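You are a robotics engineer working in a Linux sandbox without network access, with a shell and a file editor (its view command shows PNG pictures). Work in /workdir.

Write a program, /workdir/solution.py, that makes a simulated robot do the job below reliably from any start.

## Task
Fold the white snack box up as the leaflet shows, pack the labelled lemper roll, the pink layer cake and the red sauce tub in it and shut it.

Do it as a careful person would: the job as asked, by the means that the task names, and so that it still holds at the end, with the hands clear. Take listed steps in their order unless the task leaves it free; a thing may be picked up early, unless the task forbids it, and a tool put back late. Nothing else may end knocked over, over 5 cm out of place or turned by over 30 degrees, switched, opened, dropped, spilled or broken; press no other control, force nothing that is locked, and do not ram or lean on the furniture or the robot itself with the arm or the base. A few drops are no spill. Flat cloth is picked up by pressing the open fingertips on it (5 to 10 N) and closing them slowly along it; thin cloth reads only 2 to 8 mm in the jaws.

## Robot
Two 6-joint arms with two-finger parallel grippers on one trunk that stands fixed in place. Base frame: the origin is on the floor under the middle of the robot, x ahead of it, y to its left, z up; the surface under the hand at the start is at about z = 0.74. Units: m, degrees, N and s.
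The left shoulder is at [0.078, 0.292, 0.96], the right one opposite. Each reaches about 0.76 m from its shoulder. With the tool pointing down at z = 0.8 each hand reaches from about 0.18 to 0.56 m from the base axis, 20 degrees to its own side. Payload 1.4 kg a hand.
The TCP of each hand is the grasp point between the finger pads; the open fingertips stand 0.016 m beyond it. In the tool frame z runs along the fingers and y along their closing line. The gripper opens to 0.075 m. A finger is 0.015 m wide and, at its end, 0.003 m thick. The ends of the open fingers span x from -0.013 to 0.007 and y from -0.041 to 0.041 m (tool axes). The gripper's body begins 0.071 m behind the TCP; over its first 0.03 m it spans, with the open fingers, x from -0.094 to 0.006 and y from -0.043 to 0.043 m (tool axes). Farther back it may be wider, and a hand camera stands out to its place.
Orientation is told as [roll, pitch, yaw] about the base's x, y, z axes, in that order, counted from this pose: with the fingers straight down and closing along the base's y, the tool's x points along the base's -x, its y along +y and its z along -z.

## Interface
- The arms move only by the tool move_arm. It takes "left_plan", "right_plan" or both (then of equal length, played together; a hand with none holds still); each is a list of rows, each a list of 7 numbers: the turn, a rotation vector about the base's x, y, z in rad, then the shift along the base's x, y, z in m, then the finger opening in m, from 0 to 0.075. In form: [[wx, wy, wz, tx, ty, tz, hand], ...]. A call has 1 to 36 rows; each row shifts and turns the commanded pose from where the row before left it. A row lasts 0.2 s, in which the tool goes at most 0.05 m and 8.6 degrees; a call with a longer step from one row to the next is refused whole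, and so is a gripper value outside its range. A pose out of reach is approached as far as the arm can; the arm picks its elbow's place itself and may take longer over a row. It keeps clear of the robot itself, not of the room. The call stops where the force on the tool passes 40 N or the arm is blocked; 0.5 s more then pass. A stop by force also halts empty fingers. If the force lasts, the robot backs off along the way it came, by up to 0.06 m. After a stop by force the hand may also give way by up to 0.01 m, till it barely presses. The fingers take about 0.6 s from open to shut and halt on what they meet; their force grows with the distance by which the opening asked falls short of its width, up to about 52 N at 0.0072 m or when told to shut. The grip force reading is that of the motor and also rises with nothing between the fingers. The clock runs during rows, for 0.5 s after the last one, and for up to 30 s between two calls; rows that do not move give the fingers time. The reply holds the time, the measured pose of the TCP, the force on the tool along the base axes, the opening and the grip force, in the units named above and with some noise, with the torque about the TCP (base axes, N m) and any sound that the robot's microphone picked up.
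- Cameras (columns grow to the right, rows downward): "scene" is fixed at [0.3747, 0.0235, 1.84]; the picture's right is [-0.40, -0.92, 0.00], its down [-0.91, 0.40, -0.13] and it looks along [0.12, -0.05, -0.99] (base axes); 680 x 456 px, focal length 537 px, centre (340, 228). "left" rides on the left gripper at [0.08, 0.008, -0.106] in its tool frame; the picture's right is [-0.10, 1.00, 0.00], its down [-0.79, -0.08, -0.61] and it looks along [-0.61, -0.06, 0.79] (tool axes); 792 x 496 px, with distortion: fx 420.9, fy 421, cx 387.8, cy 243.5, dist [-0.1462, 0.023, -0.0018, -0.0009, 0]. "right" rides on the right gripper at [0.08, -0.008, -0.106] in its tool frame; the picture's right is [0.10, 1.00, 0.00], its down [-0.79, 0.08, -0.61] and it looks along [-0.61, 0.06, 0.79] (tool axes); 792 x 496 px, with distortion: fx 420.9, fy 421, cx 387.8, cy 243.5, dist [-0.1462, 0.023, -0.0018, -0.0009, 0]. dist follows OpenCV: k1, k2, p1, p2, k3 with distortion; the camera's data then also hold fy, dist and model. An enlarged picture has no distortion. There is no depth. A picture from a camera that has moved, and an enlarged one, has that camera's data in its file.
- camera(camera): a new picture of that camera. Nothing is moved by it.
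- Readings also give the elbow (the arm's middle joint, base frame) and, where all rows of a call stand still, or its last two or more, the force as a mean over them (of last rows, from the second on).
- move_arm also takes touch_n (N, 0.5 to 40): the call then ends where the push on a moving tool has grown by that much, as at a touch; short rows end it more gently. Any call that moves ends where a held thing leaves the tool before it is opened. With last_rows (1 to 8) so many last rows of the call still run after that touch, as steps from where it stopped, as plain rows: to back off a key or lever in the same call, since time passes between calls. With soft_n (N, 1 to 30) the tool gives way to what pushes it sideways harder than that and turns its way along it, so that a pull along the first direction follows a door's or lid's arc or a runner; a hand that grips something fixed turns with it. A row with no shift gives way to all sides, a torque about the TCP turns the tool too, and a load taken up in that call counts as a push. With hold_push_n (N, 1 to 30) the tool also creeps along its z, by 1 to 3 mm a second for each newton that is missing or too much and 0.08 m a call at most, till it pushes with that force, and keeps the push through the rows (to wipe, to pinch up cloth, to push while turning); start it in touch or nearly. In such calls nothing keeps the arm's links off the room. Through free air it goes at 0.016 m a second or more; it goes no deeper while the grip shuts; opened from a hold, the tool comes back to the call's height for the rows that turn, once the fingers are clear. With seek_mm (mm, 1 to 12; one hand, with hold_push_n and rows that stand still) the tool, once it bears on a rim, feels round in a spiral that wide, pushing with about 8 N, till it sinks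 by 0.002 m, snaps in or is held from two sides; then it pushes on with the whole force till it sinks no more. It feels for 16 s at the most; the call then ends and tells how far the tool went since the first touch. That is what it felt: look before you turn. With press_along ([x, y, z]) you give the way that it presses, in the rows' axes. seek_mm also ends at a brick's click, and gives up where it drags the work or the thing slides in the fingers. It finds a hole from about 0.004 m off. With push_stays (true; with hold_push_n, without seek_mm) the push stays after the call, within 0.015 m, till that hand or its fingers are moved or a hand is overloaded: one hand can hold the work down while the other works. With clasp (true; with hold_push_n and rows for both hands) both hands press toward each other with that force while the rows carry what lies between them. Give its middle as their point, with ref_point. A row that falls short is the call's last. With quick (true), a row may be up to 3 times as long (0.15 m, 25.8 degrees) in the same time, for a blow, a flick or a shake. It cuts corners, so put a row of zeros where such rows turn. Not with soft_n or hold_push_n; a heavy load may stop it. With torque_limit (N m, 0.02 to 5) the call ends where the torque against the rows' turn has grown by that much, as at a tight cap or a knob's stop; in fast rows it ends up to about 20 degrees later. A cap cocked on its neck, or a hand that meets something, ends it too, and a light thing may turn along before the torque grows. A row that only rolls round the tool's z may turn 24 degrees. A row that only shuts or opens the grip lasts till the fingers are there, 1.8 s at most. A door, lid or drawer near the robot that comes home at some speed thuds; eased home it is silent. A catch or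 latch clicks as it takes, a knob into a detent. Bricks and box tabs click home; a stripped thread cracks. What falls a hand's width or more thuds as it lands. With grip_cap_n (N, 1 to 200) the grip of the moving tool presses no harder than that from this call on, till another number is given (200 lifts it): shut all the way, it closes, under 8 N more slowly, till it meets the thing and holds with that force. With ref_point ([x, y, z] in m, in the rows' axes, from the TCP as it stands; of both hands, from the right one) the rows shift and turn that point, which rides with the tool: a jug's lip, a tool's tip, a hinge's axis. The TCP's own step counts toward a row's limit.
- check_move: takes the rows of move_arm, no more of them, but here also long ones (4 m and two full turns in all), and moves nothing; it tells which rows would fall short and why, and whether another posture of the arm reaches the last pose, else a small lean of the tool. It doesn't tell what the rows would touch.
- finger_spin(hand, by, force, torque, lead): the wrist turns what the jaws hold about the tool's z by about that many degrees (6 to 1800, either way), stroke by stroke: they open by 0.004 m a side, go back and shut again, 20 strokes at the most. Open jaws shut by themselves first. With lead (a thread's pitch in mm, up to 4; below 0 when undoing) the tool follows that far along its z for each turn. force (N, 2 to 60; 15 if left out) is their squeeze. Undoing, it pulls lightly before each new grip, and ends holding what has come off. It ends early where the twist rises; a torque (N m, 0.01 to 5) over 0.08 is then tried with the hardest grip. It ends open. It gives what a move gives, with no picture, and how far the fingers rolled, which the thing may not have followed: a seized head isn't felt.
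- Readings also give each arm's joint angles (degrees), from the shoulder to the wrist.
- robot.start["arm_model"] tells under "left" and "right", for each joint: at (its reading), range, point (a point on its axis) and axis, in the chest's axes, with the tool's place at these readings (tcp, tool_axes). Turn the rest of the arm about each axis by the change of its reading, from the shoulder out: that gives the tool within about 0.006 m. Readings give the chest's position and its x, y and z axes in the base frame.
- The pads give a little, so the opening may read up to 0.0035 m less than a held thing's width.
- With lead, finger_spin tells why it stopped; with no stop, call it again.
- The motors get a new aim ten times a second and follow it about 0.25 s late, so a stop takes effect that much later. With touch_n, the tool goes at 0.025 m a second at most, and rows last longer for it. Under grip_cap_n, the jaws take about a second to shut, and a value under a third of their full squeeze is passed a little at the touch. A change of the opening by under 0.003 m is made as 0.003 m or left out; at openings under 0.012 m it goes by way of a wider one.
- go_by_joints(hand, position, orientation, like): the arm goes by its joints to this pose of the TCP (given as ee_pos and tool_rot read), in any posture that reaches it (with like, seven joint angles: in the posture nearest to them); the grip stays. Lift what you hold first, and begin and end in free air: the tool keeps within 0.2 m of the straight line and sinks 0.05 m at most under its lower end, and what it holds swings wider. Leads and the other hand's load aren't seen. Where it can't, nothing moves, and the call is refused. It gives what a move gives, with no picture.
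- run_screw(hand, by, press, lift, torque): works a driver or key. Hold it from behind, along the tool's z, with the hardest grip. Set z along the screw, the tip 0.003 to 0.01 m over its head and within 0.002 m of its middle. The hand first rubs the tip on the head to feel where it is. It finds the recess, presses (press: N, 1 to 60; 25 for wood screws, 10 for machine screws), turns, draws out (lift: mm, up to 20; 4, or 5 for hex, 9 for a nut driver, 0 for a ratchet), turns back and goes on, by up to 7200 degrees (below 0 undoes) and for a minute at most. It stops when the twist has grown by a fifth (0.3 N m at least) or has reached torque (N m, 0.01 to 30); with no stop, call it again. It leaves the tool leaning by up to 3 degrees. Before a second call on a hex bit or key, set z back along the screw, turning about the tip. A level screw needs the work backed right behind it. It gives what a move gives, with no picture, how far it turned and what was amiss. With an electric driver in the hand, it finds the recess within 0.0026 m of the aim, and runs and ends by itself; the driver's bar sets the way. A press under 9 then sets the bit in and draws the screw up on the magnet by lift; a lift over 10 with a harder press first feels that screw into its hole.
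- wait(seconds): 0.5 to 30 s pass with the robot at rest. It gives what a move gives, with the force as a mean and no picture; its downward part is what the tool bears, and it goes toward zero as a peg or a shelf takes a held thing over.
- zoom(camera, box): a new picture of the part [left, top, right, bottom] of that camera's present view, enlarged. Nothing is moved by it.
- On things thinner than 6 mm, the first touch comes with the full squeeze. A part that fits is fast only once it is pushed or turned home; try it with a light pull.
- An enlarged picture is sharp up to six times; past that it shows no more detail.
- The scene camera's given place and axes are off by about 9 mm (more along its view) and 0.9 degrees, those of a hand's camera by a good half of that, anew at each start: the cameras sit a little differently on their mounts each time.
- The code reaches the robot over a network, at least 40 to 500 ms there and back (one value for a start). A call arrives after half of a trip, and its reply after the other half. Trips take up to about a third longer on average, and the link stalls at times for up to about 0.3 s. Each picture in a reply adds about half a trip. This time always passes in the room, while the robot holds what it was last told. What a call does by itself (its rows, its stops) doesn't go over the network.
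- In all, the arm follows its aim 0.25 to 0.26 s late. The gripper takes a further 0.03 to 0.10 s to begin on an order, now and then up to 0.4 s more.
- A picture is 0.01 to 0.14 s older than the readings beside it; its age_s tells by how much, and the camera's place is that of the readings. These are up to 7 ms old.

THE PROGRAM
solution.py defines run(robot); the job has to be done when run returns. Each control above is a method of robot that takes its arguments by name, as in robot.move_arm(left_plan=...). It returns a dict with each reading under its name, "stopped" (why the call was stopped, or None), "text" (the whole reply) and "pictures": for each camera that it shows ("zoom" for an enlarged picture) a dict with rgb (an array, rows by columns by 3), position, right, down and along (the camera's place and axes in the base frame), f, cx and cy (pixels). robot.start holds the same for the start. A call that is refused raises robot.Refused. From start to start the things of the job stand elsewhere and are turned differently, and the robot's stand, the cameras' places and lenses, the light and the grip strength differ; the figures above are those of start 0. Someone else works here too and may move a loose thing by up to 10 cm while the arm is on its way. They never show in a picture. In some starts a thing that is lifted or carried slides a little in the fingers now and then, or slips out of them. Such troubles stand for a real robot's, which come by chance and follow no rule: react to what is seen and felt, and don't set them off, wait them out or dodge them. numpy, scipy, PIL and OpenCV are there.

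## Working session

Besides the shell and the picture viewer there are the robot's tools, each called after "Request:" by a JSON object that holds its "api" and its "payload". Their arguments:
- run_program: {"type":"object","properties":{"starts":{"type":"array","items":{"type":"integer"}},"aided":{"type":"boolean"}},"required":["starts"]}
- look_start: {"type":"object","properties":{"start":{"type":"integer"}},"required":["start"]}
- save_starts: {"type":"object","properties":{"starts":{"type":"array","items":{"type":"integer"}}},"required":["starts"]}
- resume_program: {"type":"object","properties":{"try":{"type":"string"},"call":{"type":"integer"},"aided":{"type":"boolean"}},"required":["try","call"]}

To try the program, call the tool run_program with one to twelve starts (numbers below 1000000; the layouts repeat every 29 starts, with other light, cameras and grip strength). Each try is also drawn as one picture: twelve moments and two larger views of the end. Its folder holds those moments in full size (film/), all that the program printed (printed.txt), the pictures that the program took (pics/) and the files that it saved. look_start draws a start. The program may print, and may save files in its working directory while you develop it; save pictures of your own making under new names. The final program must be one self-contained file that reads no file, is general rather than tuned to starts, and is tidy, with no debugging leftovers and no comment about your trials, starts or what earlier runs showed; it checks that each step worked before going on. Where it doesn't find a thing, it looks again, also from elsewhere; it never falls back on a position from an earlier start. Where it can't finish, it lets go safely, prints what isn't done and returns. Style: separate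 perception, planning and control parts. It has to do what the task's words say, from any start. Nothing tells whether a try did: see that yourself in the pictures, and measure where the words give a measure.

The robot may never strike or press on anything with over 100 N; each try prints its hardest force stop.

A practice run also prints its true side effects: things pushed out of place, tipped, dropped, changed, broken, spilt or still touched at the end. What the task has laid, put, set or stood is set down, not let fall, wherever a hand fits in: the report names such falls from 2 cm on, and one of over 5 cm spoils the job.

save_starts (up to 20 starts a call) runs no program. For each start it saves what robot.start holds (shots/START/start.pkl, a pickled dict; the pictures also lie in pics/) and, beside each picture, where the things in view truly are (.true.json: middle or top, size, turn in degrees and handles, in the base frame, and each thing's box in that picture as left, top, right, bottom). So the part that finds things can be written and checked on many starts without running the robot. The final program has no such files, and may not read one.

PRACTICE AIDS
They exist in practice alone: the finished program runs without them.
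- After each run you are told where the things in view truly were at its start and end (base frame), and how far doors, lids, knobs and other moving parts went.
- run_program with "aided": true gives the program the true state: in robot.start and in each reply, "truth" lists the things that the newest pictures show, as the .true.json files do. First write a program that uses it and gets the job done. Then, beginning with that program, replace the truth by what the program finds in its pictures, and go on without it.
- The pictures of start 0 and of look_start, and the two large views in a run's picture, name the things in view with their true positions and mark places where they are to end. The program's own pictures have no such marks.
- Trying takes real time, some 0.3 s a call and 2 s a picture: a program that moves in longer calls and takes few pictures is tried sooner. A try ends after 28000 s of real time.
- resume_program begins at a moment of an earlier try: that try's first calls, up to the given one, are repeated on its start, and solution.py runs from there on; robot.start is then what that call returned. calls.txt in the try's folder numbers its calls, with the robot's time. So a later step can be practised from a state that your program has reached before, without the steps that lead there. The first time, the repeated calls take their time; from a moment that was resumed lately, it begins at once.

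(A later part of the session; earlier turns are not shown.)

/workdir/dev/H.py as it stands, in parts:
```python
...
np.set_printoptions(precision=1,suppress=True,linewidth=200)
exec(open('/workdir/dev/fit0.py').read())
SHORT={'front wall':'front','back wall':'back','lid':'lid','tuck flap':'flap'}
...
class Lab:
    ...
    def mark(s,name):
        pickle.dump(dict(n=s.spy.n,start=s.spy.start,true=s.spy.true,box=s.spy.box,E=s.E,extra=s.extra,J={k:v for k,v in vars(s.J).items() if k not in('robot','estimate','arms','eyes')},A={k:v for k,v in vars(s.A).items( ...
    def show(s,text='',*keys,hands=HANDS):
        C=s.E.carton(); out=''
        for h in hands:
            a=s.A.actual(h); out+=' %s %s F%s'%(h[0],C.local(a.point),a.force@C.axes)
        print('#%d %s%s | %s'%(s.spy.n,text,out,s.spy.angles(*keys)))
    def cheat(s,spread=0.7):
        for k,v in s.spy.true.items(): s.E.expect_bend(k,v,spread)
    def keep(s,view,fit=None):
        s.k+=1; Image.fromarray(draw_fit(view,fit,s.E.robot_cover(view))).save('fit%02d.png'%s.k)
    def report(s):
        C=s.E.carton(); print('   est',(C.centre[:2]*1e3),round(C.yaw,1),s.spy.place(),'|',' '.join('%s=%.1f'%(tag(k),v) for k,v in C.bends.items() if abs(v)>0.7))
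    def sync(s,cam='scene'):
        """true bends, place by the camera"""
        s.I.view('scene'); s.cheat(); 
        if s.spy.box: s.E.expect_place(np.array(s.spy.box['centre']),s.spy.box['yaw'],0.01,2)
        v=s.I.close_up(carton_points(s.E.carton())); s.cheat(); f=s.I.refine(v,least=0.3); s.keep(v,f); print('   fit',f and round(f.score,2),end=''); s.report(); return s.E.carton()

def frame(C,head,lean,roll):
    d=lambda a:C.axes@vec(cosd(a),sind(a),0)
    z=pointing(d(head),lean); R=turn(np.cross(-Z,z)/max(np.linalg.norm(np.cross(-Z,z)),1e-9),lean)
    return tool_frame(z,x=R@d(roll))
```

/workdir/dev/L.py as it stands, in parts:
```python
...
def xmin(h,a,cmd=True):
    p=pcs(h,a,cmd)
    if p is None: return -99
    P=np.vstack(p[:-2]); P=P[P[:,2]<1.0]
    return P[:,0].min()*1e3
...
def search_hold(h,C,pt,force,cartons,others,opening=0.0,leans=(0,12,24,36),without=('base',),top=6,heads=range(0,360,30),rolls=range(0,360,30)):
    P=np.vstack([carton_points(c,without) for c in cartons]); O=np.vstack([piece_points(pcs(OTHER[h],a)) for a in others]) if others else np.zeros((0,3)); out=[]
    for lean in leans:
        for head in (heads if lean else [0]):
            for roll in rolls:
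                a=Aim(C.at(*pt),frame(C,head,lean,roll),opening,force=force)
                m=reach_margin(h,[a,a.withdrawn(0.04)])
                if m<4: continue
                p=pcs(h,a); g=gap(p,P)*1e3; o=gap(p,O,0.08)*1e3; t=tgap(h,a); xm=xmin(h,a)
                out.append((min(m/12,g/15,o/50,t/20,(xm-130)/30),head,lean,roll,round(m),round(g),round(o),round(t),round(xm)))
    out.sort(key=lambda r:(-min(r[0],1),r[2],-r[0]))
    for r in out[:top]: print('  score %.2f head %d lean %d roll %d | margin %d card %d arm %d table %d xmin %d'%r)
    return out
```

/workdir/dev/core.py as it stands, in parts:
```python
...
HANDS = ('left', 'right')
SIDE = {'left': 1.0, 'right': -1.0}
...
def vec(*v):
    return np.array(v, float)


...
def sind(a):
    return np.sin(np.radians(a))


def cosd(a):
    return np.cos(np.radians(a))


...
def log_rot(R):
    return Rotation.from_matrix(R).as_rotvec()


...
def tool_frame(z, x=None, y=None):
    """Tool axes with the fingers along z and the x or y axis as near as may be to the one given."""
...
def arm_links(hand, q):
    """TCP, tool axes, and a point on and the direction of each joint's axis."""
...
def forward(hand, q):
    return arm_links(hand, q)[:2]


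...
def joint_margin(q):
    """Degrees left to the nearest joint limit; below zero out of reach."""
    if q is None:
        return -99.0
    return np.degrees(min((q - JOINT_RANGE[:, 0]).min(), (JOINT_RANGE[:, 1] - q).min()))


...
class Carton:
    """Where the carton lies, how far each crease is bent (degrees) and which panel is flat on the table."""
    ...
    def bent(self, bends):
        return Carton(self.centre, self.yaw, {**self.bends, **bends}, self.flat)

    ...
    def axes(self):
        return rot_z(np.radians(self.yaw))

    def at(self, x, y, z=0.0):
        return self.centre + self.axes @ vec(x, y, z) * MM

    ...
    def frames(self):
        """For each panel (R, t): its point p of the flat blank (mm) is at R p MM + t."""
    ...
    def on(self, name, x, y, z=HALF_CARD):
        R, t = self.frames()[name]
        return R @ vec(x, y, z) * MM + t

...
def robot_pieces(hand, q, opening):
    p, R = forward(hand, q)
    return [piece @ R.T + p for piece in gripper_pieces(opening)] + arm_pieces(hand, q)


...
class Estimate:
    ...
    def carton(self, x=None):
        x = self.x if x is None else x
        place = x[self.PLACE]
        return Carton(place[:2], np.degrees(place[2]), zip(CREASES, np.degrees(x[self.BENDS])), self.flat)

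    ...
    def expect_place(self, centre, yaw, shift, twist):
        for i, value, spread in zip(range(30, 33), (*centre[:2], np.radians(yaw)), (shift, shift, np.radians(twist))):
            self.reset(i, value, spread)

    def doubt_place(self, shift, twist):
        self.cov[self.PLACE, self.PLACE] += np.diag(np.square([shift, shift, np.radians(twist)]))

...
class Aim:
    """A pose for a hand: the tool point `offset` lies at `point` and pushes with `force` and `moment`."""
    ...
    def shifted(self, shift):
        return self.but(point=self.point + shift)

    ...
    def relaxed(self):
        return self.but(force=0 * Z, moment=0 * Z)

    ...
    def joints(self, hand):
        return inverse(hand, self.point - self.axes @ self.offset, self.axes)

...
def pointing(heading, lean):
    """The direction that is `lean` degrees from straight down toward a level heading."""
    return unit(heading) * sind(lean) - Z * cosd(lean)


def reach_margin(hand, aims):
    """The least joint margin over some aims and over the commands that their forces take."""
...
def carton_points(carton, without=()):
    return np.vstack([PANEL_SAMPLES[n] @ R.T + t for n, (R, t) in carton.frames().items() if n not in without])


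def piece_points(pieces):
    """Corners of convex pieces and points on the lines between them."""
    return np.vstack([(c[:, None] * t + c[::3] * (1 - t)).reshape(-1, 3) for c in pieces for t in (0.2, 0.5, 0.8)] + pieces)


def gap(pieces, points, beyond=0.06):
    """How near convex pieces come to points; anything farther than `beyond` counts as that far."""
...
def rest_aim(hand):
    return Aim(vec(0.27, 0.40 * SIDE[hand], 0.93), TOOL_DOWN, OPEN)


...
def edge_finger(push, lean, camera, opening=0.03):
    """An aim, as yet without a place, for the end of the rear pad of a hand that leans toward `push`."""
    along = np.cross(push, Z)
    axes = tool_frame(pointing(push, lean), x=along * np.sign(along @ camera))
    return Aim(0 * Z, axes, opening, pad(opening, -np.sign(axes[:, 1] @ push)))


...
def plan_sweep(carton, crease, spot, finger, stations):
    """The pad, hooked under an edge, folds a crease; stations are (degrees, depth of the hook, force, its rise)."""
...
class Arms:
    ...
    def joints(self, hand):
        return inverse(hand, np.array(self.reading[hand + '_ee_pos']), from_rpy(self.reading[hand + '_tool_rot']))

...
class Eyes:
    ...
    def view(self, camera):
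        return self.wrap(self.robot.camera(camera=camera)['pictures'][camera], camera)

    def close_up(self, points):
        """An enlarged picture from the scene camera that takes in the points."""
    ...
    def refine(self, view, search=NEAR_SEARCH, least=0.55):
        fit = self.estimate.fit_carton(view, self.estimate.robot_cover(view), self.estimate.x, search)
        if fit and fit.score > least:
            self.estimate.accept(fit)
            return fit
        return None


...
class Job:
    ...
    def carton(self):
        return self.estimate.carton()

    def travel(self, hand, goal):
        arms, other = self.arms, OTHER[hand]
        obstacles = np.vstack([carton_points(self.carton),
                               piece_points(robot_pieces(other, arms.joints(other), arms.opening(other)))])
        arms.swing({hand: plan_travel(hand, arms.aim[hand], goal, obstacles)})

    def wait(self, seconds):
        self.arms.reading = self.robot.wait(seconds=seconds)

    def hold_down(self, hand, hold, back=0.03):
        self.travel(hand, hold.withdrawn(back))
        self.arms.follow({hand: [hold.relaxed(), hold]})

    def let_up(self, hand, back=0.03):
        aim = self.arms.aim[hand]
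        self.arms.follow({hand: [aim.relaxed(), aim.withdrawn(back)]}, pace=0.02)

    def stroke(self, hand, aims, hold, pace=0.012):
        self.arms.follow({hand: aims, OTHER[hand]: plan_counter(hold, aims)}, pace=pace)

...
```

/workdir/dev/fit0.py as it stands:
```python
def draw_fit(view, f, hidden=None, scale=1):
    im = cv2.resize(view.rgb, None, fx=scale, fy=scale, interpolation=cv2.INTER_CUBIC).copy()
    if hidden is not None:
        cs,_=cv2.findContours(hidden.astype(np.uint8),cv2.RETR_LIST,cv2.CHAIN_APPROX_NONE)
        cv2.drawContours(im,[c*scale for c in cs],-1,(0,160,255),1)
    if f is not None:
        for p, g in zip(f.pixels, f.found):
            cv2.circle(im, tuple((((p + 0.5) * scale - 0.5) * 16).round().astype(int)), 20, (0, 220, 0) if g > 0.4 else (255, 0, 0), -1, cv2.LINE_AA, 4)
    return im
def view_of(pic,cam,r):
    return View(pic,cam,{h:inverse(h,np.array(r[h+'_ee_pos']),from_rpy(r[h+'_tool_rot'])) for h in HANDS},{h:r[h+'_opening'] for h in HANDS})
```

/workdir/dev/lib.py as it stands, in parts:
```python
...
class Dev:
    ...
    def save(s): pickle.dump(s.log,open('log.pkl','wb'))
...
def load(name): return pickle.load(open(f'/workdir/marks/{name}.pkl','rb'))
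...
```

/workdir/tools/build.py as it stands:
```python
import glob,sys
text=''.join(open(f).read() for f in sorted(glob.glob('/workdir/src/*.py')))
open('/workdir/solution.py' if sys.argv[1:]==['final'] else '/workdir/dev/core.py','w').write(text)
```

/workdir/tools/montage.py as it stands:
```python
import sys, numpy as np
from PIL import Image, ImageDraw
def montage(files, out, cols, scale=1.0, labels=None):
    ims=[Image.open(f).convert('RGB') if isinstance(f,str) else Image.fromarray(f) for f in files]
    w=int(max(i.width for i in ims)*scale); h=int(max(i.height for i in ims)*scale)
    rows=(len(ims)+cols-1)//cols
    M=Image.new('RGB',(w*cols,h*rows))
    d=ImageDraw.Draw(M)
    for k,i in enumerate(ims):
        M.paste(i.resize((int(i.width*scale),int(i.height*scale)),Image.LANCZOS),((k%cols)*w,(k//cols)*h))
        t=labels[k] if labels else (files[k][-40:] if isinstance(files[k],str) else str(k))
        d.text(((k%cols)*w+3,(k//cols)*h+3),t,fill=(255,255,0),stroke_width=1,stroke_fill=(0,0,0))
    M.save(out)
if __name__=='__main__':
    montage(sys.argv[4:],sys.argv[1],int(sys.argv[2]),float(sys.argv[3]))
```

Request:
{"api": "resume_program", "payload": {"try": "runs/025_start28", "call": 26, "aided": true}}

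```text
start 28: the program ran to its end; ended at 109 s after 33 calls; force stops 0; side effects: none; picture: runs/033_start28/film.png
truly, at the start (base frame, m): white snack box middle [0.458, -0.008, 0.741], turned 179.0 degrees; labelled lemper roll middle [0.538, 0.311, 0.757], turned -80.0 degrees; white snack box inside top [0.458, -0.012, 0.743], turned 179.0 degrees; pink layer cake middle [0.326, 0.187, 0.751], turned 53.0 degrees; red sauce tub middle [0.518, -0.384, 0.753], turned -85.0 degrees; white snack box right lid wing middle [0.343, -0.192, 0.741], turned to 0.0 degrees (shut 90.0, open 0.0); white snack box right back ear middle [0.334, -0.097, 0.741], turned to 0.0 degrees (shut 90.0, open 0.0); white snack box lid middle [0.454, -0.194, 0.741], turned to -0.0 degrees (shut 90.0, open 0.0); white snack box back wall middle [0.456, -0.102, 0.741], turned to -0.0 degrees (shut 90.0, open 0.0); white snack box tuck flap middle [0.452, -0.283, 0.741], turned to -0.0 degrees (shut 90.0, open 0.0); white snack box right front ear middle [0.338, 0.088, 0.741], turned to -0.0 degrees (shut 90.0, open 0.0); white snack box right outer wall middle [0.327, -0.005, 0.741], turned to 0.0 degrees (shut 90.0, open 0.0); white snack box right wall top middle [0.292, -0.004, 0.741], turned to 0.0 degrees (shut 90.0, open 0.0); white snack box right inner wall middle [0.256, -0.003, 0.741], turned to 0.0 degrees (shut 90.0, open 0.0); white snack box left lid wing middle [0.565, -0.197, 0.741], turned to 0.0 degrees (shut 90.0, open 0.0); white snack box front wall middle [0.461, 0.086, 0.741], turned to 0.0 degrees (shut 90.0, open 0.0)
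truly, at the end (base frame, m): white snack box middle [0.44, 0.061, 0.757], turned 158.0 degrees; labelled lemper roll middle [0.538, 0.311, 0.757], turned -80.0 degrees; white snack box inside top [0.438, 0.057, 0.758], turned 158.0 degrees; pink layer cake middle [0.326, 0.187, 0.751], turned 53.0 degrees; red sauce tub middle [0.518, -0.384, 0.753], turned -85.0 degrees; white snack box right front ear middle [0.349, 0.161, 0.804], turned to -1.2 degrees (shut 90.0, open 0.0); white snack box tuck flap middle [0.336, -0.192, 0.742], turned to 0.5 degrees (shut 90.0, open 0.0); white snack box right inner wall middle [0.253, 0.137, 0.758], turned to -0.0 degrees (shut 90.0, open 0.0); white snack box right wall top middle [0.285, 0.124, 0.758], turned to 0.0 degrees (shut 90.0, open 0.0); white snack box right outer wall middle [0.319, 0.11, 0.757], turned to 0.2 degrees (shut 90.0, open 0.0); white snack box front wall middle [0.462, 0.114, 0.805], turned to 77.8 degrees (shut 90.0, open 0.0); white snack box lid middle [0.37, -0.11, 0.742], turned to -0.3 degrees (shut 90.0, open 0.0); white snack box left lid wing middle [0.473, -0.153, 0.742], turned to 0.1 degrees (shut 90.0, open 0.0); white snack box right lid wing middle [0.267, -0.069, 0.742], turned to 0.4 degrees (shut 90.0, open 0.0); white snack box right back ear middle [0.292, 0.023, 0.742], turned to 0.0 degrees (shut 90.0, open 0.0)
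truly, parts that move: white snack box right lid wing turns from 90 (shut) to 0 (open) degrees: 0 at the start, 0 to 0.4 on the way, 0.4 at the end; white snack box right back ear turns from 90 (shut) to 0 (open) degrees: 0 at the start, 0 to 0 on the way, 0 at the end; white snack box lid turns from 90 (shut) to 0 (open) degrees: -0 at the start, -0.3 to 3.7 on the way, -0.3 at the end; white snack box back wall turns from 90 (shut) to 0 (open) degrees: -0 at the start, -0 to 41.5 on the way, 14.8 at the end; white snack box tuck flap turns from 90 (shut) to 0 (open) degrees: -0 at the start, -0 to 0.5 on the way, 0.5 at the end; white snack box right front ear turns from 90 (shut) to 0 (open) degrees: -0 at the start, -9.2 to -0 on the way, -1.2 at the end; white snack box right outer wall turns from 90 (shut) to 0 (open) degrees: 0 at the start, 0 to 2.3 on the way, 0.2 at the end; white snack box right wall top turns from 90 (shut) to 0 (open) degrees: 0 at the start, 0 to 0 on the way, 0 at the end
   est [459.9  -4.1] -180.7 box [458  -8 742] yaw 179.0 tilt 0 | 
#32 edge l [  36.6 -124.5   -0.1] F[-0.1  4.6 -2.2] | back=-0.0 front=-0.0 lid=0.0
MARK frontedge 32
#33 lift l [  36.9 -120.3   42.7] F[-0.2  8.9  0.9] | back=11.2 front=5.6 lid=0.1
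#34 lift l [  37.  -101.2   91.1] F[-0.1  8.5 -1.6] | back=26.1 front=8.2 lid=0.3
#35 lift l [ 36.5 -70.9 131.6] F[-0.1  7.1 -4.8] | back=41.5 front=8.2 lid=0.3
#36 off l [  35.  -141.7  132.3] F[-0.3  0.1  0.3] | back=8.2 front=0.5 lid=0.3
MARK tilted 36
   est [459.9  -4.1] -180.7 box [458  -7 750] yaw 179.0 tilt 8 | back=20.0
#40 around l [ 47.7 -94.7  29.3] F[-2.7  6.  -5.8] | back=8.3 front=0.5 lid=0.3
#41 up l [ 48.3 -46.   94.4] F[ 0.2 -0.2  1.8] | back=38.8 front=3.4 lid=0.3
#42 pinched l [ 48.7 -45.7  95.3] F[ 0.  -0.   1.5] | back=40.2 front=5.3 lid=0.3
0.0024 25.4
#45 free l [ 48.3 -44.5  96.5] F[ 0.1 -0.3  1.4] | back=33.3 front=7.3 lid=3.7?
MARK frontpinched 45
#46 fold 30 l [ 47.  -79.4  11.3] F[-0.2 -1.  -5.3] | back=15.7 front=29.1 lid=3.7?
0.0026 box [457  -8 741] yaw 179.0 tilt 0
#47 fold 45 l [ 48.4 -76.3  15.8] F[-0.  -1.5 -5.6] | back=15.6 front=42.8 lid=3.7?
0.0026 box [457  -6 741] yaw 179.0 tilt 0
#48 fold 70 l [ 46.  -81.6  20.8] F[ 0.4 -1.9 -2.2] | back=15.4 front=68.3 lid=3.7?
0.0025 box [453   2 741] yaw 173.0 tilt 0
#49 fold 90 l [ 47.8 -89.   22.1] F[-0.1 -1.4 -2.6] | back=15.2 front=88.4 lid=3.7?
0.0025 box [443  11 742] yaw 166.0 tilt 0
#50 fold 115 l [ 50.6 -83.4  20.3] F[-0.5 -1.8 -2.7] | back=15.4 front=112.9 lid=3.7?
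0.0024 box [437  12 742] yaw 161.0 tilt 0
#51 fold 132 l [ 51.8 -79.4  17.5] F[-0.6 -1.5 -2.9] | back=15.4 front=130.6 lid=3.7?
0.0024 box [438  13 741] yaw 161.0 tilt 0
#52 fold 145 l [ 53.1 -76.   20.1] F[-1.5 -2.4 -4.5] | back=15.4 front=139.5 lid=-0.3
0.0028 box [438  13 744] yaw 161.0 tilt 2
#53 held l [ 52.5 -76.3  19.5] F[-1.4 -2.2 -4.3] | back=15.4 front=140.7 lid=-0.3
#54 upright l [ 47.3 -94.7  22.4] F[-0.3 -0.1  0.2] | back=15.3 front=90.2 lid=-0.3?
   fit 0.42   est [439.1  61.9] 158.8 box [440  61 757] yaw 158.0 tilt 15 | front=79.0 back=13.7 lid=-0.9 fe+=-1.2 fe-=-1.0
MARK frontup 59
```

```bash
cd /workdir
cat > solution.py <<'EOF'
import sys; sys.path.insert(0,'/workdir/dev')
from H import *
def run(robot):
    L=Lab(robot,'frontup'); A,E,I,J=L.A,L.E,L.I,L.J; K=('back','lid','flap'); h='right'
    E.flat='back'; L.cheat(); C=E.carton(); E.expect_place(C.centre,C.yaw,0.01,2); v=I.close_up(carton_points(C)); f=I.refine(v); L.keep(v,f); L.report()
    E.flat='base'; C=E.carton(); ex,ey=C.axes[:,0],C.axes[:,1]
    hold=Aim(C.at(175,0,3),frame(C,135,30,270),0.0,force=-15*Z)
    J.hold_down('left',hold,0.06); E.doubt_place(0.005,1.5); C=L.sync()
    finger=edge_finger(-ey,35,ex,0.0); t0=C.bends['back']
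    sw=plan_sweep(C,'back',(30,304.5),finger,[(t,28,0.5+t/200,0) for t in (t0,30,45,60,75,90,105,120,132,143)])
    print([round(reach_margin(h,[a])) for a in sw])
    J.travel(h,sw[0].relaxed().shifted(0.015*ey)); v=I.view(h); f=I.refine(v); L.keep(v,f); I.view('scene'); L.report()
    for a in sw: J.stroke(h,[a],hold,pace=0.02); L.show('sweep',*K,hands=[h])
    J.wait(12); L.show('held',*K,hands=[h]); L.mark('back2held')
    J.stroke(h,[a.relaxed() for a in sw[::-1][1:6]],hold,pace=0.03); L.show('back',*K,hands=[h])
    J.let_up(h,0.06); J.travel(h,rest_aim(h)); J.let_up('left'); J.travel('left',rest_aim('left')); L.sync(); L.mark('back2')
EOF
python3 tools/build.py
```

```text
(no output)
```

Request:
{"api": "resume_program", "payload": {"try": "runs/033_start28", "call": 59, "aided": true}}

```text
start 28: the program crashed; ended at 117 s after 3 calls; force stops 0; side effects: sb box right inner is still touched; picture: runs/034_start28/film.png
truly, at the start (base frame, m): white snack box middle [0.458, -0.008, 0.741], turned 179.0 degrees; labelled lemper roll middle [0.538, 0.311, 0.757], turned -80.0 degrees; white snack box inside top [0.458, -0.012, 0.743], turned 179.0 degrees; pink layer cake middle [0.326, 0.187, 0.751], turned 53.0 degrees; red sauce tub middle [0.518, -0.384, 0.753], turned -85.0 degrees; white snack box right lid wing middle [0.343, -0.192, 0.741], turned to 0.0 degrees (shut 90.0, open 0.0); white snack box right back ear middle [0.334, -0.097, 0.741], turned to 0.0 degrees (shut 90.0, open 0.0); white snack box lid middle [0.454, -0.194, 0.741], turned to -0.0 degrees (shut 90.0, open 0.0); white snack box back wall middle [0.456, -0.102, 0.741], turned to -0.0 degrees (shut 90.0, open 0.0); white snack box tuck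 flap middle [0.452, -0.283, 0.741], turned to -0.0 degrees (shut 90.0, open 0.0); white snack box right front ear middle [0.338, 0.088, 0.741], turned to -0.0 degrees (shut 90.0, open 0.0); white snack box right outer wall middle [0.327, -0.005, 0.741], turned to 0.0 degrees (shut 90.0, open 0.0); white snack box right wall top middle [0.292, -0.004, 0.741], turned to 0.0 degrees (shut 90.0, open 0.0); white snack box right inner wall middle [0.256, -0.003, 0.741], turned to 0.0 degrees (shut 90.0, open 0.0); white snack box left lid wing middle [0.565, -0.197, 0.741], turned to 0.0 degrees (shut 90.0, open 0.0); white snack box front wall middle [0.461, 0.086, 0.741], turned to 0.0 degrees (shut 90.0, open 0.0)
truly, at the end (base frame, m): white snack box middle [0.431, 0.023, 0.742], turned 148.0 degrees; labelled lemper roll middle [0.538, 0.311, 0.757], turned -80.0 degrees; white snack box inside top [0.428, 0.02, 0.743], turned 148.0 degrees; pink layer cake middle [0.328, 0.187, 0.751], turned 55.0 degrees; red sauce tub middle [0.518, -0.384, 0.753], turned -85.0 degrees; white snack box right inner wall middle [0.26, 0.132, 0.741], turned to 0.5 degrees (shut 90.0, open 0.0); white snack box right wall top middle [0.29, 0.113, 0.742], turned to -0.6 degrees (shut 90.0, open 0.0); white snack box right outer wall middle [0.32, 0.094, 0.742], turned to 0.0 degrees (shut 90.0, open 0.0); white snack box right front ear middle [0.363, 0.146, 0.772], turned to 0.9 degrees (shut 90.0, open 0.0); white snack box right back ear middle [0.278, 0.012, 0.749], turned to 0.0 degrees (shut 90.0, open 0.0); white snack box front wall middle [0.467, 0.081, 0.773], turned to 77.8 degrees (shut 90.0, open 0.0); white snack box right lid wing middle [0.239, -0.072, 0.773],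 turned to 0.4 degrees (shut 90.0, open 0.0); white snack box back wall middle [0.381, -0.055, 0.75], turned to 14.6 degrees (shut 90.0, open 0.0); white snack box tuck flap middle [0.287, -0.203, 0.795], turned to 0.5 degrees (shut 90.0, open 0.0); white snack box lid middle [0.333, -0.131, 0.773], turned to -0.4 degrees (shut 90.0, open 0.0); white snack box left lid wing middle [0.426, -0.191, 0.773], turned to 0.1 degrees (shut 90.0, open 0.0)
truly, parts that move: white snack box right lid wing turns from 90 (shut) to 0 (open) degrees: 0 at the start, 0 to 0.4 on the way, 0.4 at the end; white snack box right back ear turns from 90 (shut) to 0 (open) degrees: 0 at the start, 0 to 0 on the way, 0 at the end; white snack box lid turns from 90 (shut) to 0 (open) degrees: -0 at the start, -0.4 to 3.7 on the way, -0.4 at the end; white snack box back wall turns from 90 (shut) to 0 (open) degrees: -0 at the start, -0 to 41.5 on the way, 14.6 at the end; white snack box tuck flap turns from 90 (shut) to 0 (open) degrees: -0 at the start, -0 to 0.5 on the way, 0.5 at the end; white snack box right front ear turns from 90 (shut) to 0 (open) degrees: -0 at the start, -9.2 to 0.9 on the way, 0.9 at the end; white snack box right outer wall turns from 90 (shut) to 0 (open) degrees: 0 at the start, 0 to 2.3 on the way, 0 at the end; white snack box right wall top turns from 90 (shut) to 0 (open) degrees: 0 at the start, -0.6 to 0 on the way, -0.6 at the end
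   est [441.3  65.2] 158.2 box [440  61 757] yaw 158.0 tilt 15 | front=77.5 back=14.7 fe+=-1.2 fe-=-1.1
  NOTE 62 left hand out of reach, approached as far as the arm can: row 11 (row 11: the arm would meet the robot's body; short by 0.011 m and 2.0 degrees)
Traceback (most recent call last):
  File "solution.py", line 8, in run
    J.hold_down('left',hold,0.06); E.doubt_place(0.005,1.5); C=L.sync()
    ~~~~~~~~~~~^^^^^^^^^^^^^^^^^^
  File "/workdir/dev/core.py", line 1011, in hold_down
    self.arms.follow({hand: [hold.relaxed(), hold]})
    ~~~~~~~~~~~~~~~~^^^^^^^^^^^^^^^^^^^^^^^^^^^^^^^^
  File "/workdir/dev/core.py", line 908, in follow
    self.play(steps, **options)
    ~~~~~~~~~^^^^^^^^^^^^^^^^^^
  File "/workdir/dev/core.py", line 941, in play
    raise Setback('the arm was held up: %s' % (self.reading['stopped'] or 'out of reach'))
core.Setback: the arm was held up: out of reach
```

```bash
cd /workdir; cat > solution.py <<'EOF'
import sys; sys.path.insert(0,'/workdir/dev')
from H import *
def run(robot):
    L=Lab(robot,'cal28'); A=L.A; rng=np.random.default_rng(0); out=[]
    def rows(h,qs):
        P=[forward(h,q) for q in [A.command[h]]+qs]
        return [[float(v) for v in (*log_rot(b[1]@a[1].T),*(b[0]-a[0]),0.03)] for a,b in zip(P,P[1:])]
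    def rnd(h,lo,hi,lean=60):
        while 1:
            d=lambda a:vec(cosd(a),sind(a),0)
            a=Aim(rng.uniform(lo,hi)*vec(1,SIDE[h],1),tool_frame(pointing(d(rng.uniform(-180,180)),rng.uniform(0,lean)),x=d(rng.uniform(-180,180))),0.03)
            q=a.joints(h)
            if joint_margin(q)>4 and np.vstack(robot_pieces(h,q,0.03)[2:])[:,2].min()>0.74: return q
    def way(h,q,n=10): return [A.command[h]+(q-A.command[h])*t for t in np.linspace(0,1,n+1)[1:]]
    for i in range(350):
        h='left'; q=rnd(h,(0.15,-0.15,0.74),(0.36,0.4,0.92)); w=way(h,q,16)
        r=robot.check_move(left_plan=rows(h,w)); out.append((1,w,None,r['text']))
    for i in range(350):
        ql=rnd('left',(0.33,-0.05,0.74),(0.55,0.15,0.92),45); qr=rnd('right',(0.33,-0.05,0.74),(0.55,0.15,0.92),45); wl,wr=way('left',ql,16),way('right',qr,16)
        r=robot.check_move(left_plan=rows('left',wl),right_plan=rows('right',wr)); out.append((2,wl,wr,r['text']))
    pickle.dump(out,open('/workdir/marks/probe.pkl','wb')); print(r.keys())
    for o in out[:3]+out[-3:]: print(o[3][:420])
EOF
```

```text
(no output)
```

Request:
{"api": "resume_program", "payload": {"try": "runs/025_start28", "call": 26}}

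```text
start 28: the program ran to its end; ended at 145 s after 700 calls; force stops 0; side effects: none; picture: runs/035_start28/film.png
truly, at the start (base frame, m): white snack box middle [0.458, -0.008, 0.741], turned 179.0 degrees; labelled lemper roll middle [0.538, 0.311, 0.757], turned -80.0 degrees; white snack box inside top [0.458, -0.012, 0.743], turned 179.0 degrees; pink layer cake middle [0.326, 0.187, 0.751], turned 53.0 degrees; red sauce tub middle [0.518, -0.384, 0.753], turned -85.0 degrees; white snack box right lid wing middle [0.343, -0.192, 0.741], turned to 0.0 degrees (shut 90.0, open 0.0); white snack box right back ear middle [0.334, -0.097, 0.741], turned to 0.0 degrees (shut 90.0, open 0.0); white snack box lid middle [0.454, -0.194, 0.741], turned to -0.0 degrees (shut 90.0, open 0.0); white snack box back wall middle [0.456, -0.102, 0.741], turned to -0.0 degrees (shut 90.0, open 0.0); white snack box tuck flap middle [0.452, -0.283, 0.741], turned to -0.0 degrees (shut 90.0, open 0.0); white snack box right front ear middle [0.338, 0.088, 0.741], turned to -0.0 degrees (shut 90.0, open 0.0); white snack box right outer wall middle [0.327, -0.005, 0.741], turned to 0.0 degrees (shut 90.0, open 0.0); white snack box right wall top middle [0.292, -0.004, 0.741], turned to 0.0 degrees (shut 90.0, open 0.0); white snack box right inner wall middle [0.256, -0.003, 0.741], turned to 0.0 degrees (shut 90.0, open 0.0); white snack box left lid wing middle [0.565, -0.197, 0.741], turned to 0.0 degrees (shut 90.0, open 0.0); white snack box front wall middle [0.461, 0.086, 0.741], turned to 0.0 degrees (shut 90.0, open 0.0)
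truly, at the end (base frame, m): white snack box middle [0.458, -0.008, 0.741], turned 179.0 degrees; labelled lemper roll middle [0.538, 0.311, 0.757], turned -80.0 degrees; white snack box inside top [0.458, -0.012, 0.743], turned 179.0 degrees; pink layer cake middle [0.326, 0.187, 0.751], turned 53.0 degrees; red sauce tub middle [0.518, -0.384, 0.753], turned -85.0 degrees; white snack box tuck flap middle [0.452, -0.283, 0.741], turned to -0.0 degrees (shut 90.0, open 0.0); white snack box right lid wing middle [0.343, -0.192, 0.741], turned to 0.0 degrees (shut 90.0, open 0.0); white snack box lid middle [0.454, -0.194, 0.741], turned to -0.0 degrees (shut 90.0, open 0.0); white snack box right back ear middle [0.334, -0.097, 0.741], turned to 0.0 degrees (shut 90.0, open 0.0); white snack box right front ear middle [0.338, 0.088, 0.741], turned to -0.0 degrees (shut 90.0, open 0.0); white snack box back wall middle [0.456, -0.102, 0.741], turned to -0.0 degrees (shut 90.0, open 0.0); white snack box left lid wing middle [0.565, -0.197, 0.741], turned to 0.0 degrees (shut 90.0, open 0.0); white snack box front wall middle [0.461, 0.086, 0.741], turned to 0.0 degrees (shut 90.0, open 0.0); white snack box right inner wall middle [0.256, -0.003, 0.741], turned to 0.0 degrees (shut 90.0, open 0.0); white snack box right wall top middle [0.292, -0.004, 0.741], turned to 0.0 degrees (shut 90.0, open 0.0)
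truly, parts that move: white snack box right lid wing turns from 90 (shut) to 0 (open) degrees: 0 at the start, 0 to 0 on the way, 0 at the end; white snack box right back ear turns from 90 (shut) to 0 (open) degrees: 0 at the start, 0 to 0 on the way, 0 at the end; white snack box lid turns from 90 (shut) to 0 (open) degrees: -0 at the start, -0 to -0 on the way, -0 at the end; white snack box back wall turns from 90 (shut) to 0 (open) degrees: -0 at the start, -0 to -0 on the way, -0 at the end; white snack box tuck flap turns from 90 (shut) to 0 (open) degrees: -0 at the start, -0 to -0 on the way, -0 at the end; white snack box right front ear turns from 90 (shut) to 0 (open) degrees: -0 at the start, -0 to -0 on the way, -0 at the end; white snack box right outer wall turns from 90 (shut) to 0 (open) degrees: 0 at the start, 0 to 0 on the way, 0 at the end; white snack box right wall top turns from 90 (shut) to 0 (open) degrees: 0 at the start, 0 to 0 on the way, 0 at the end
dict_keys(['stopped', 'text', 'every row is in reach', 'pictures'])
left hand would fall short: row 16 (row 16: the arm would meet the robot's body; short by 0.004 m and 1.0 degrees; no clear posture reaches the last pose from here; it does with the tool turned by [6.0, 10.0, -9.0] degrees about the base axes)
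every row is in reach
every row is in reach
every row is in reach
every row is in reach
every row is in reach
```

```bash
cd /workdir; cat > /tmp/t1.py <<'EOF'
import sys,re; sys.path.insert(0,'/workdir/dev')
from L import *
D=pickle.load(open('marks/probe.pkl','rb'))
import collections
print(collections.Counter(re.sub(r'[-\d.]+','#',m) for d in D for m in re.findall(r'row \d+: ([^;]*);',d[3])))
bad=[];good=[]
for k,w,_,t in D:
    if k!=1: continue
    m=re.search(r'short: rows? (\d+)',t)
    if m and 'body' in t:
        i=int(m.group(1))-1; bad.append(w[i]); good+=w[max(0,i-2):i]
    elif not m: good+=w[-3:]
print(len(bad),len(good))
def feat(q):
    p=robot_pieces('left',q,0.03); return [np.round(x[x[:,0].argmin()]*1e3).astype(int) for x in (np.vstack(p[:4]),p[4],p[5],np.vstack(p[6:8]),p[8],p[9],p[10])]
for q in bad[:25]:
    f=feat(q); i=int(np.argmin([x[0] for x in f])); print(i,f[i],np.round(arm_links('left',q)[2][4]*1e3))
print([d[3][:300] for d in D if d[0]==2 and 'short' in d[3]][:2])
EOF
python3 /tmp/t1.py
```

```text
Counter({'the arm would meet the other arm': 233, "the arm would meet the robot's body": 98})
98 952
6 [ 131  207 1174] [279. 137. 911.]
3 [ 76 416 966] [234. 455. 995.]
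6 [  89   94 1137] [209. -87. 935.]
6 [ 154  289 1167] [317. 283. 963.]
6 [  87  154 1177] [218.   6. 956.]
6 [   2  253 1209] [  87.  446. 1036.]
6 [ -72  264 1180] [ 163.  374. 1091.]
0 [165 108 791] [338.  96. 865.]
6 [  68  138 1178] [ 192.  -67. 1006.]
4 [-60 -23 971] [ -1.  63. 980.]
6 [  20  256 1219] [ 96. 121. 987.]
6 [ -85  336 1173] [ 158.  237. 1057.]
6 [  73  152 1180] [166.  45. 883.]
6 [   3  297 1198] [204. 178. 997.]
6 [  41  283 1198] [227. 226. 951.]
6 [  76  190 1195] [190.  77. 920.]
6 [  81  195 1193] [236.  52. 972.]
6 [  43   74 1128] [ 121. -142.  983.]
6 [  51  332 1199] [237. 415. 968.]
6 [  71  239 1200] [228. 142. 944.]
6 [  75  163 1185] [189.  31. 968.]
6 [ 128  191 1172] [236. 139. 914.]
6 [  72  209 1199] [221.  79. 992.]
6 [  77  125 1163] [202. -71. 941.]
6 [  87  323 1185] [262. 377. 990.]
['right hand would fall short: row 15 (row 15: the arm would meet the other arm; short by 0.006 m and 1.0 degrees; another posture of the arm reaches the last pose)', 'left hand would fall short: row 15, 16 (row 15: the arm would meet the other arm; short by 0.014 m and 1.0 degrees; another posture of the arm reaches the last pose)\nright hand would fall short: row 15, 16 (row 15: the arm would meet the other arm; short by 0.031 m and 5.0 degrees; another posture o']
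```

```bash
cd /workdir; cat > /tmp/t2.py <<'EOF'
import sys,re; sys.path.insert(0,'/workdir/dev')
from L import *
from scipy.optimize import differential_evolution as de
D=pickle.load(open('marks/probe.pkl','rb'))
bad=[];good=[];B2=[];G2=[]
for k,w,w2,t in D:
    ms=[int(x) for x in re.findall(r'short: rows? (\d+)',t)]
    if k==1:
        if ms: i=ms[0]-1; bad.append(w[i]); good+=w[max(0,i-1):i]
        else: good+=w[-1:]
    elif 'body' not in t:
        if ms: i=min(ms)-1; B2.append((w[i],w2[i])); G2.append((w[i-1],w2[i-1]))
        else: G2.append((w[-1],w2[-1]))
def groups(h,q):
    p=robot_pieces(h,q,0.03); return [piece_points(g) for g in (p[:4],p[4:6],p[6:8],p[8:9],p[9:10],p[10:11])]
def boxd(P,lo,hi):
    d=np.maximum(lo-P,P-hi); return np.linalg.norm(np.maximum(d,0),axis=-1)+np.minimum(d.max(-1),0)
G=[groups('left',q) for q in bad+good]; y=np.r_[np.ones(len(bad)),-np.ones(len(good))]
G=[np.array([g[i][::2] for g in G],np.float32) for i in range(6)]
def dist(x): return np.array([np.minimum(boxd(g,np.array([-1,-x[1],x[3]],np.float32),np.array([x[0],x[1],x[2]],np.float32)),boxd(g,np.array([-1,-x[5],0],np.float32),np.array([x[4],x[5],x[2]],np.float32))).min(1) for g in G])
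def loss(x): return np.logaddexp(0,y*(dist(x)-x[6:,None]).min(0)/0.004).mean()
from scipy.optimize import minimize
x=np.array([0.13,0.33,0.93,0.7,0.1,0.15]+[0.03]*6)
r=minimize(loss,x,method='Powell',bounds=[(0.05,0.2),(0.1,0.6),(0.8,1.1),(0.5,0.95),(0,0.2),(0.05,0.4)]+[(-0.02,0.08)]*6,options=dict(maxfev=1200)); x=r.x
d=(dist(x)-x[6:,None]).min(0); print(x,r.fun,'bad',np.percentile(d[y>0],[50,90,97,100]),'good',np.percentile(d[y<0],[0,3,10]))
def g2(l,r):
    a,b=robot_pieces('left',l,0.03),robot_pieces('right',r,0.03)
    return min(gap(a,piece_points(b),0.15),gap(b,piece_points(a),0.15))
print('arms bad',np.percentile([g2(*p) for p in B2],[10,50,90,97,100]),'good',np.percentile([g2(*p) for p in G2],[0,3,10,30]))
EOF
time python3 /tmp/t2.py
```

```text
[0.085 0.6   0.848 0.91  0.145 0.394 0.037 0.02  0.006 0.017 0.004 0.018] 0.4578639416247337 bad [-0.005  0.016  0.033  0.053] good [-0.027 -0.007  0.002]
arms bad [-0.032 -0.023 -0.005  0.003  0.013] good [-0.035 -0.02  -0.012  0.005]
real	1m3.617s
user	1m3.658s
sys	0m0.083s
```

```bash
cd /workdir; cat > /tmp/t2.py <<'EOF'
import sys,re; sys.path.insert(0,'/workdir/dev')
from L import *
D=pickle.load(open('marks/probe.pkl','rb'))
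bad=[];good=[]
for k,w,w2,t in D:
    ms=[int(x) for x in re.findall(r'short: rows? (\d+)',t)]
    if k==1:
        if ms: i=ms[0]-1; bad.append(w[i]); good+=w[max(0,i-1):i]
        else: good+=w[-1:]
im=np.full((560,1100,3),255,np.uint8)
def P(q):
    p=robot_pieces('left',q,0.03); V=np.vstack(p[:10]); V=V[V[:,2]<1.03]; return V[V[:,0].argmin()]
for qs,c in ((good,(0,160,0)),(bad,(255,0,0))):
    for q in qs:
        p=P(q)*1e3
        cv2.circle(im,(int(500-p[1]*0.9-10),int(500-p[0]*1.4)),3,c,-1); cv2.circle(im,(int(700+p[0]*1.2),int(1900-p[2]*1.8)),3,c,-1)
for x in (0,100,150,200): cv2.line(im,(0,int(500-x*1.4)),(660,int(500-x*1.4)),(150,)*3); cv2.line(im,(int(700+x*1.2),0),(int(700+x*1.2),560),(150,)*3)
for y in (0,100,200,300,400): cv2.line(im,(int(490-y*.9),0),(int(490-y*.9),560),(150,)*3)
for z in (800,900,1000): cv2.line(im,(660,int(1900-z*1.8)),(1100,int(1900-z*1.8)),(150,)*3)
Image.fromarray(im).save('view/a.png')
for q in bad:
    p=P(q)
    if p[0]>0.155: print((p*1e3).round(),np.degrees(q).round(),(forward('left',q)[0]*1e3).round())
EOF
time python3 /tmp/t2.py
```

```text
[176.  91. 876.] [ 37.  28. 132.  27.  50. -90.] [221.  91. 756.]
[161. -87. 936.] [ 69.  45.  91.  48. 106. -40.] [261. -19. 786.]
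[ 159.  296. 1008.] [  4.  24. 125.  70.  80.   4.] [178. 260. 865.]
[168.  68. 895.] [ 62.  30. 113.  47.  99. -24.] [224.  86. 804.]
[165. 108. 791.] [36. 55. 99. 73. 68. 10.] [184. 123. 793.]
[161. 284. 936.] [-33.   3. 147.  30.  91.  36.] [221. 376. 801.]
[156. 275. 962.] [ 42.  30. 133.  54. 112. -18.] [198. 277. 819.]
[156. 160. 875.] [ 33.  -1. 151.  31.  89. -73.] [229. 236. 802.]
[165. 428. 883.] [-25.   1. 150.  34.  98.  75.] [221. 351. 798.]
[174. 312. 856.] [-18.  34. 118.  75.  82.  18.] [197. 306. 859.]
[156. -31. 922.] [  66.   48.   98.   77.  113. -107.] [263.  96. 804.]
[162. 138. 869.] [ 42.  21. 130.  58. 100. -57.] [215. 247. 829.]
[179. 373. 821.] [-40.  26. 124.  60.  88.  34.] [202. 378. 827.]
[170. 105. 864.] [ 45.  34. 118.  71.  95. -47.] [204. 225. 837.]
[177. 245. 792.] [-19.  37. 133.  48.  63.  28.] [200. 248. 798.]
[172. 249. 923.] [ 32.   6. 138.  55.  93. -55.] [204. 261. 843.]
[160.  54. 893.] [ 55.  17. 130.  26.  87. -81.] [266.  70. 799.]
[164. 269. 808.] [  24.   28.  154.    9.  127. -106.] [273. 350. 765.]
[158. -64. 897.] [ 60.  34. 103.  54.  72. -34.] [182.  28. 812.]
[157.  18. 857.] [ 64.  54.  85.  75.  94. -98.] [246.  45. 768.]
[166. 333. 798.] [-14.  23. 159.   6.  55.  79.] [225. 206. 774.]
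real	0m1.146s
user	0m1.094s
sys	0m0.099s
```

View /workdir/view/a.png

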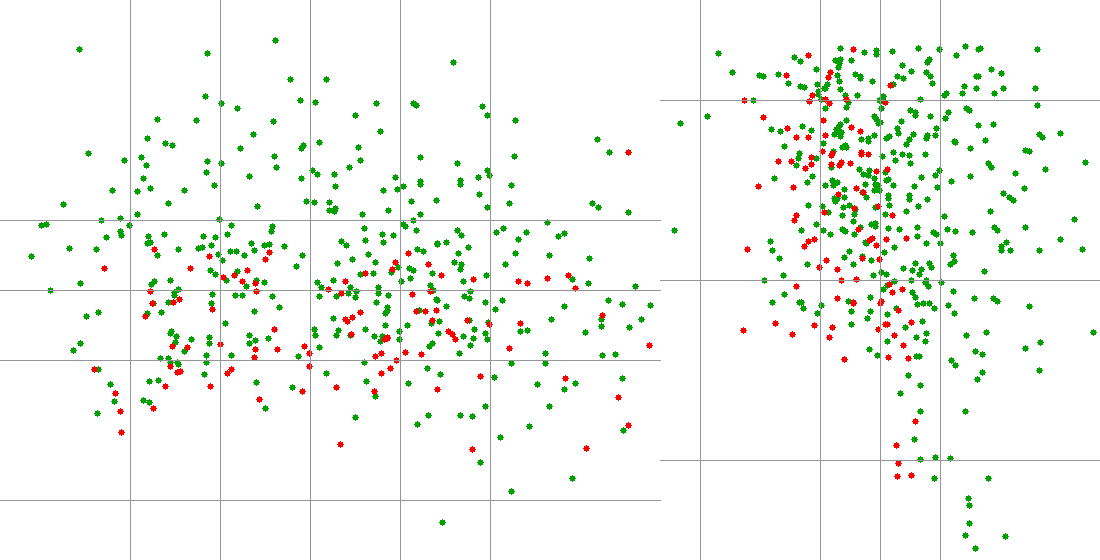

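```bash
cd /workdir
sed -i 's/(xm-130)\/30/(xm-175)\/25/; s/P=P\[P\[:,2\]<1.0\]/P=P[P[:,2]<1.03]/' dev/L.py
cat > /tmp/t1.py <<'EOF'
import sys; sys.path.insert(0,'/workdir/dev')
from L import *
C=Carton((0.441,0.065),158,None).bent({'front':78}); ex,ey=C.axes[:,0],C.axes[:,1]
finger=edge_finger(-ey,35,ex,0.0); T=(15,45,70,95,115,132,143)
sw=plan_sweep(C,'back',(30,304.5),finger,[(t,28,1,0) for t in T]); print([round(reach_margin('right',[a])) for a in sw])
for pt in ((160,0,3),(185,20,3),(130,-30,3),(140,20,3)):
    print(pt); search_hold('left',C,pt,-8*Z,[C.bent({'back':t}) for t in T[:-1]+(138,)],[a for a in sw if a.joints('right') is not None],without=(('outer',1),('inner',1),('rim',1)),leans=(0,12,24,36,45),top=3,heads=range(60,240,15),rolls=range(0,360,20))
EOF
python3 /tmp/t1.py
```

```text
[30, 45, 53, 50, 49, 36, 26]
(160, 0, 3)
  score 0.39 head 135 lean 36 roll 100 | margin 15 card 6 arm 56 table 12 xmin 185
  score 0.37 head 120 lean 36 roll 120 | margin 7 card 6 arm 24 table 19 xmin 206
  score 0.35 head 120 lean 36 roll 100 | margin 25 card 5 arm 45 table 12 xmin 222
(185, 20, 3)
  score 0.69 head 120 lean 24 roll 100 | margin 18 card 11 arm 34 table 40 xmin 194
  score 0.55 head 120 lean 36 roll 100 | margin 18 card 14 arm 68 table 12 xmin 189
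  score 0.27 head 105 lean 36 roll 100 | margin 27 card 4 arm 41 table 17 xmin 212
(130, -30, 3)
  score -0.25 head 165 lean 36 roll 100 | margin 9 card -4 arm 38 table 24 xmin 169
  score -0.26 head 225 lean 24 roll 220 | margin 5 card -4 arm 33 table 43 xmin 169
  score -0.30 head 75 lean 36 roll 60 | margin 32 card -4 arm 22 table 13 xmin 282
(140, 20, 3)
  score -0.22 head 120 lean 36 roll 240 | margin 8 card -3 arm -2 table 46 xmin 169
  score -0.24 head 135 lean 45 roll 80 | margin 16 card -4 arm 50 table -2 xmin 173
  score -0.41 head 120 lean 45 roll 240 | margin 4 card -6 arm 17 table 31 xmin 167
```

```bash
cd /workdir
cat > /tmp/t1.py <<'EOF'
import sys; sys.path.insert(0,'/workdir/dev')
from L import *
def grip(D,x,slant,cam):
    R,o=D.frames()['flap']
    return Aim(D.on('flap',x,304.5-45),tool_frame(R@vec(-sind(slant),-cosd(slant),0),x=cam*D.axes[:,0]),0.0,force=-2*Z)
for h in HANDS:
 for x,slant,cam in ((30,20,1),(0,0,1),(30,20,-1),(0,0,-1),(-30,-20,1),(-30,-20,-1),(45,35,1)):
  print(h,x,slant,cam)
  for th,poses in ((40,[(0.44,0.02,162),(0.44,0.08,162),(0.42,0.08,180)]),(90,[(0.44,0.0,180),(0.42,0.0,210),(0.42,0.0,240),(0.40,0.0,270)]),(142,[(0.44,-0.05,180),(0.44,-0.05,210),(0.44,-0.05,240),(0.44,0,240),(0.48,0,270)])):
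    out=[]
    for px,py,yaw in poses:
        a=grip(Carton((px,py),yaw).bent({'back':th}),x,slant,cam); out.append('%d/%d'%(reach_margin(h,[a]),xmin(h,a)))
    print('   ',th,out,end='')
  print()
EOF
python3 /tmp/t1.py
```

```text
left 30 20 1
    40 ['-99/-99', '-99/-99', '-99/-99']    90 ['7/267', '-99/-99', '-99/-99', '-99/-99']    142 ['47/252', '26/178', '1/137', '6/133', '-43/190']
left 0 0 1
    40 ['-99/-99', '-99/-99', '-99/-99']    90 ['-99/-99', '-99/-99', '-99/-99', '-10/411']    142 ['38/330', '40/228', '18/172', '20/168', '-13/170']
left 30 20 -1
    40 ['-99/-99', '-99/-99', '-99/-99']    90 ['-8/281', '-99/-99', '-99/-99', '-99/-99']    142 ['-10/219', '25/138', '40/125', '41/122', '29/214']
left 0 0 -1
    40 ['-99/-99', '-99/-99', '-99/-99']    90 ['-99/-99', '-99/-99', '-99/-99', '-99/-99']    142 ['-33/324', '12/198', '36/139', '26/135', '43/177']
left -30 -20 1
    40 ['-99/-99', '-99/-99', '-99/-99']    90 ['-99/-99', '-99/-99', '-99/-99', '4/409']    142 ['-99/-99', '37/296', '29/210', '26/210', '4/176']
left -30 -20 -1
    40 ['-99/-99', '-99/-99', '-99/-99']    90 ['-99/-99', '-99/-99', '-99/-99', '9/410']    142 ['-59/410', '-6/284', '26/172', '19/169', '35/161']
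left 45 35 1
    40 ['-99/-99', '-99/-99', '-99/-99']    90 ['32/216', '-99/-99', '-99/-99', '-99/-99']    142 ['29/212', '24/144', '-21/133', '-15/133', '-55/201']
right 30 20 1
    40 ['19/165', '19/164', '42/233']    90 ['28/266', '32/287', '23/364', '9/410']    142 ['-99/-99', '8/182', '37/157', '36/157', '35/161']
right 0 0 1
    40 ['39/229', '43/228', '38/311']    90 ['-99/-99', '-99/-99', '-99/-99', '-99/-99']    142 ['-99/-99', '-99/-99', '25/185', '9/185', '43/177']
right 30 20 -1
    40 ['-7/120', '4/123', '-26/201']    90 ['-19/280', '-59/286', '-27/348', '4/409']    142 ['-99/-99', '-26/168', '-42/121', '-47/125', '4/176']
right 0 0 -1
    40 ['-35/240', '-17/208', '-54/321']    90 ['-26/345', '-59/343', '-32/382', '-10/411']    142 ['-99/-99', '-99/-99', '-53/163', '-49/164', '-13/170']
right -30 -20 1
    40 ['22/305', '34/305', '-12/390']    90 ['-99/-99', '-99/-99', '-99/-99', '-99/-99']    142 ['-99/-99', '-99/-99', '-99/-99', '-99/-99', '29/214']
right -30 -20 -1
    40 ['-56/308', '-50/307', '-44/391']    90 ['-99/-99', '-99/-99', '-99/-99', '-99/-99']    142 ['-99/-99', '-99/-99', '-33/211', '-99/-99', '-43/190']
right 45 35 1
    40 ['3/132', '7/135', '22/193']    90 ['47/215', '56/242', '47/337', '26/409']    142 ['-99/-99', '28/166', '33/114', '41/117', '23/163']
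```

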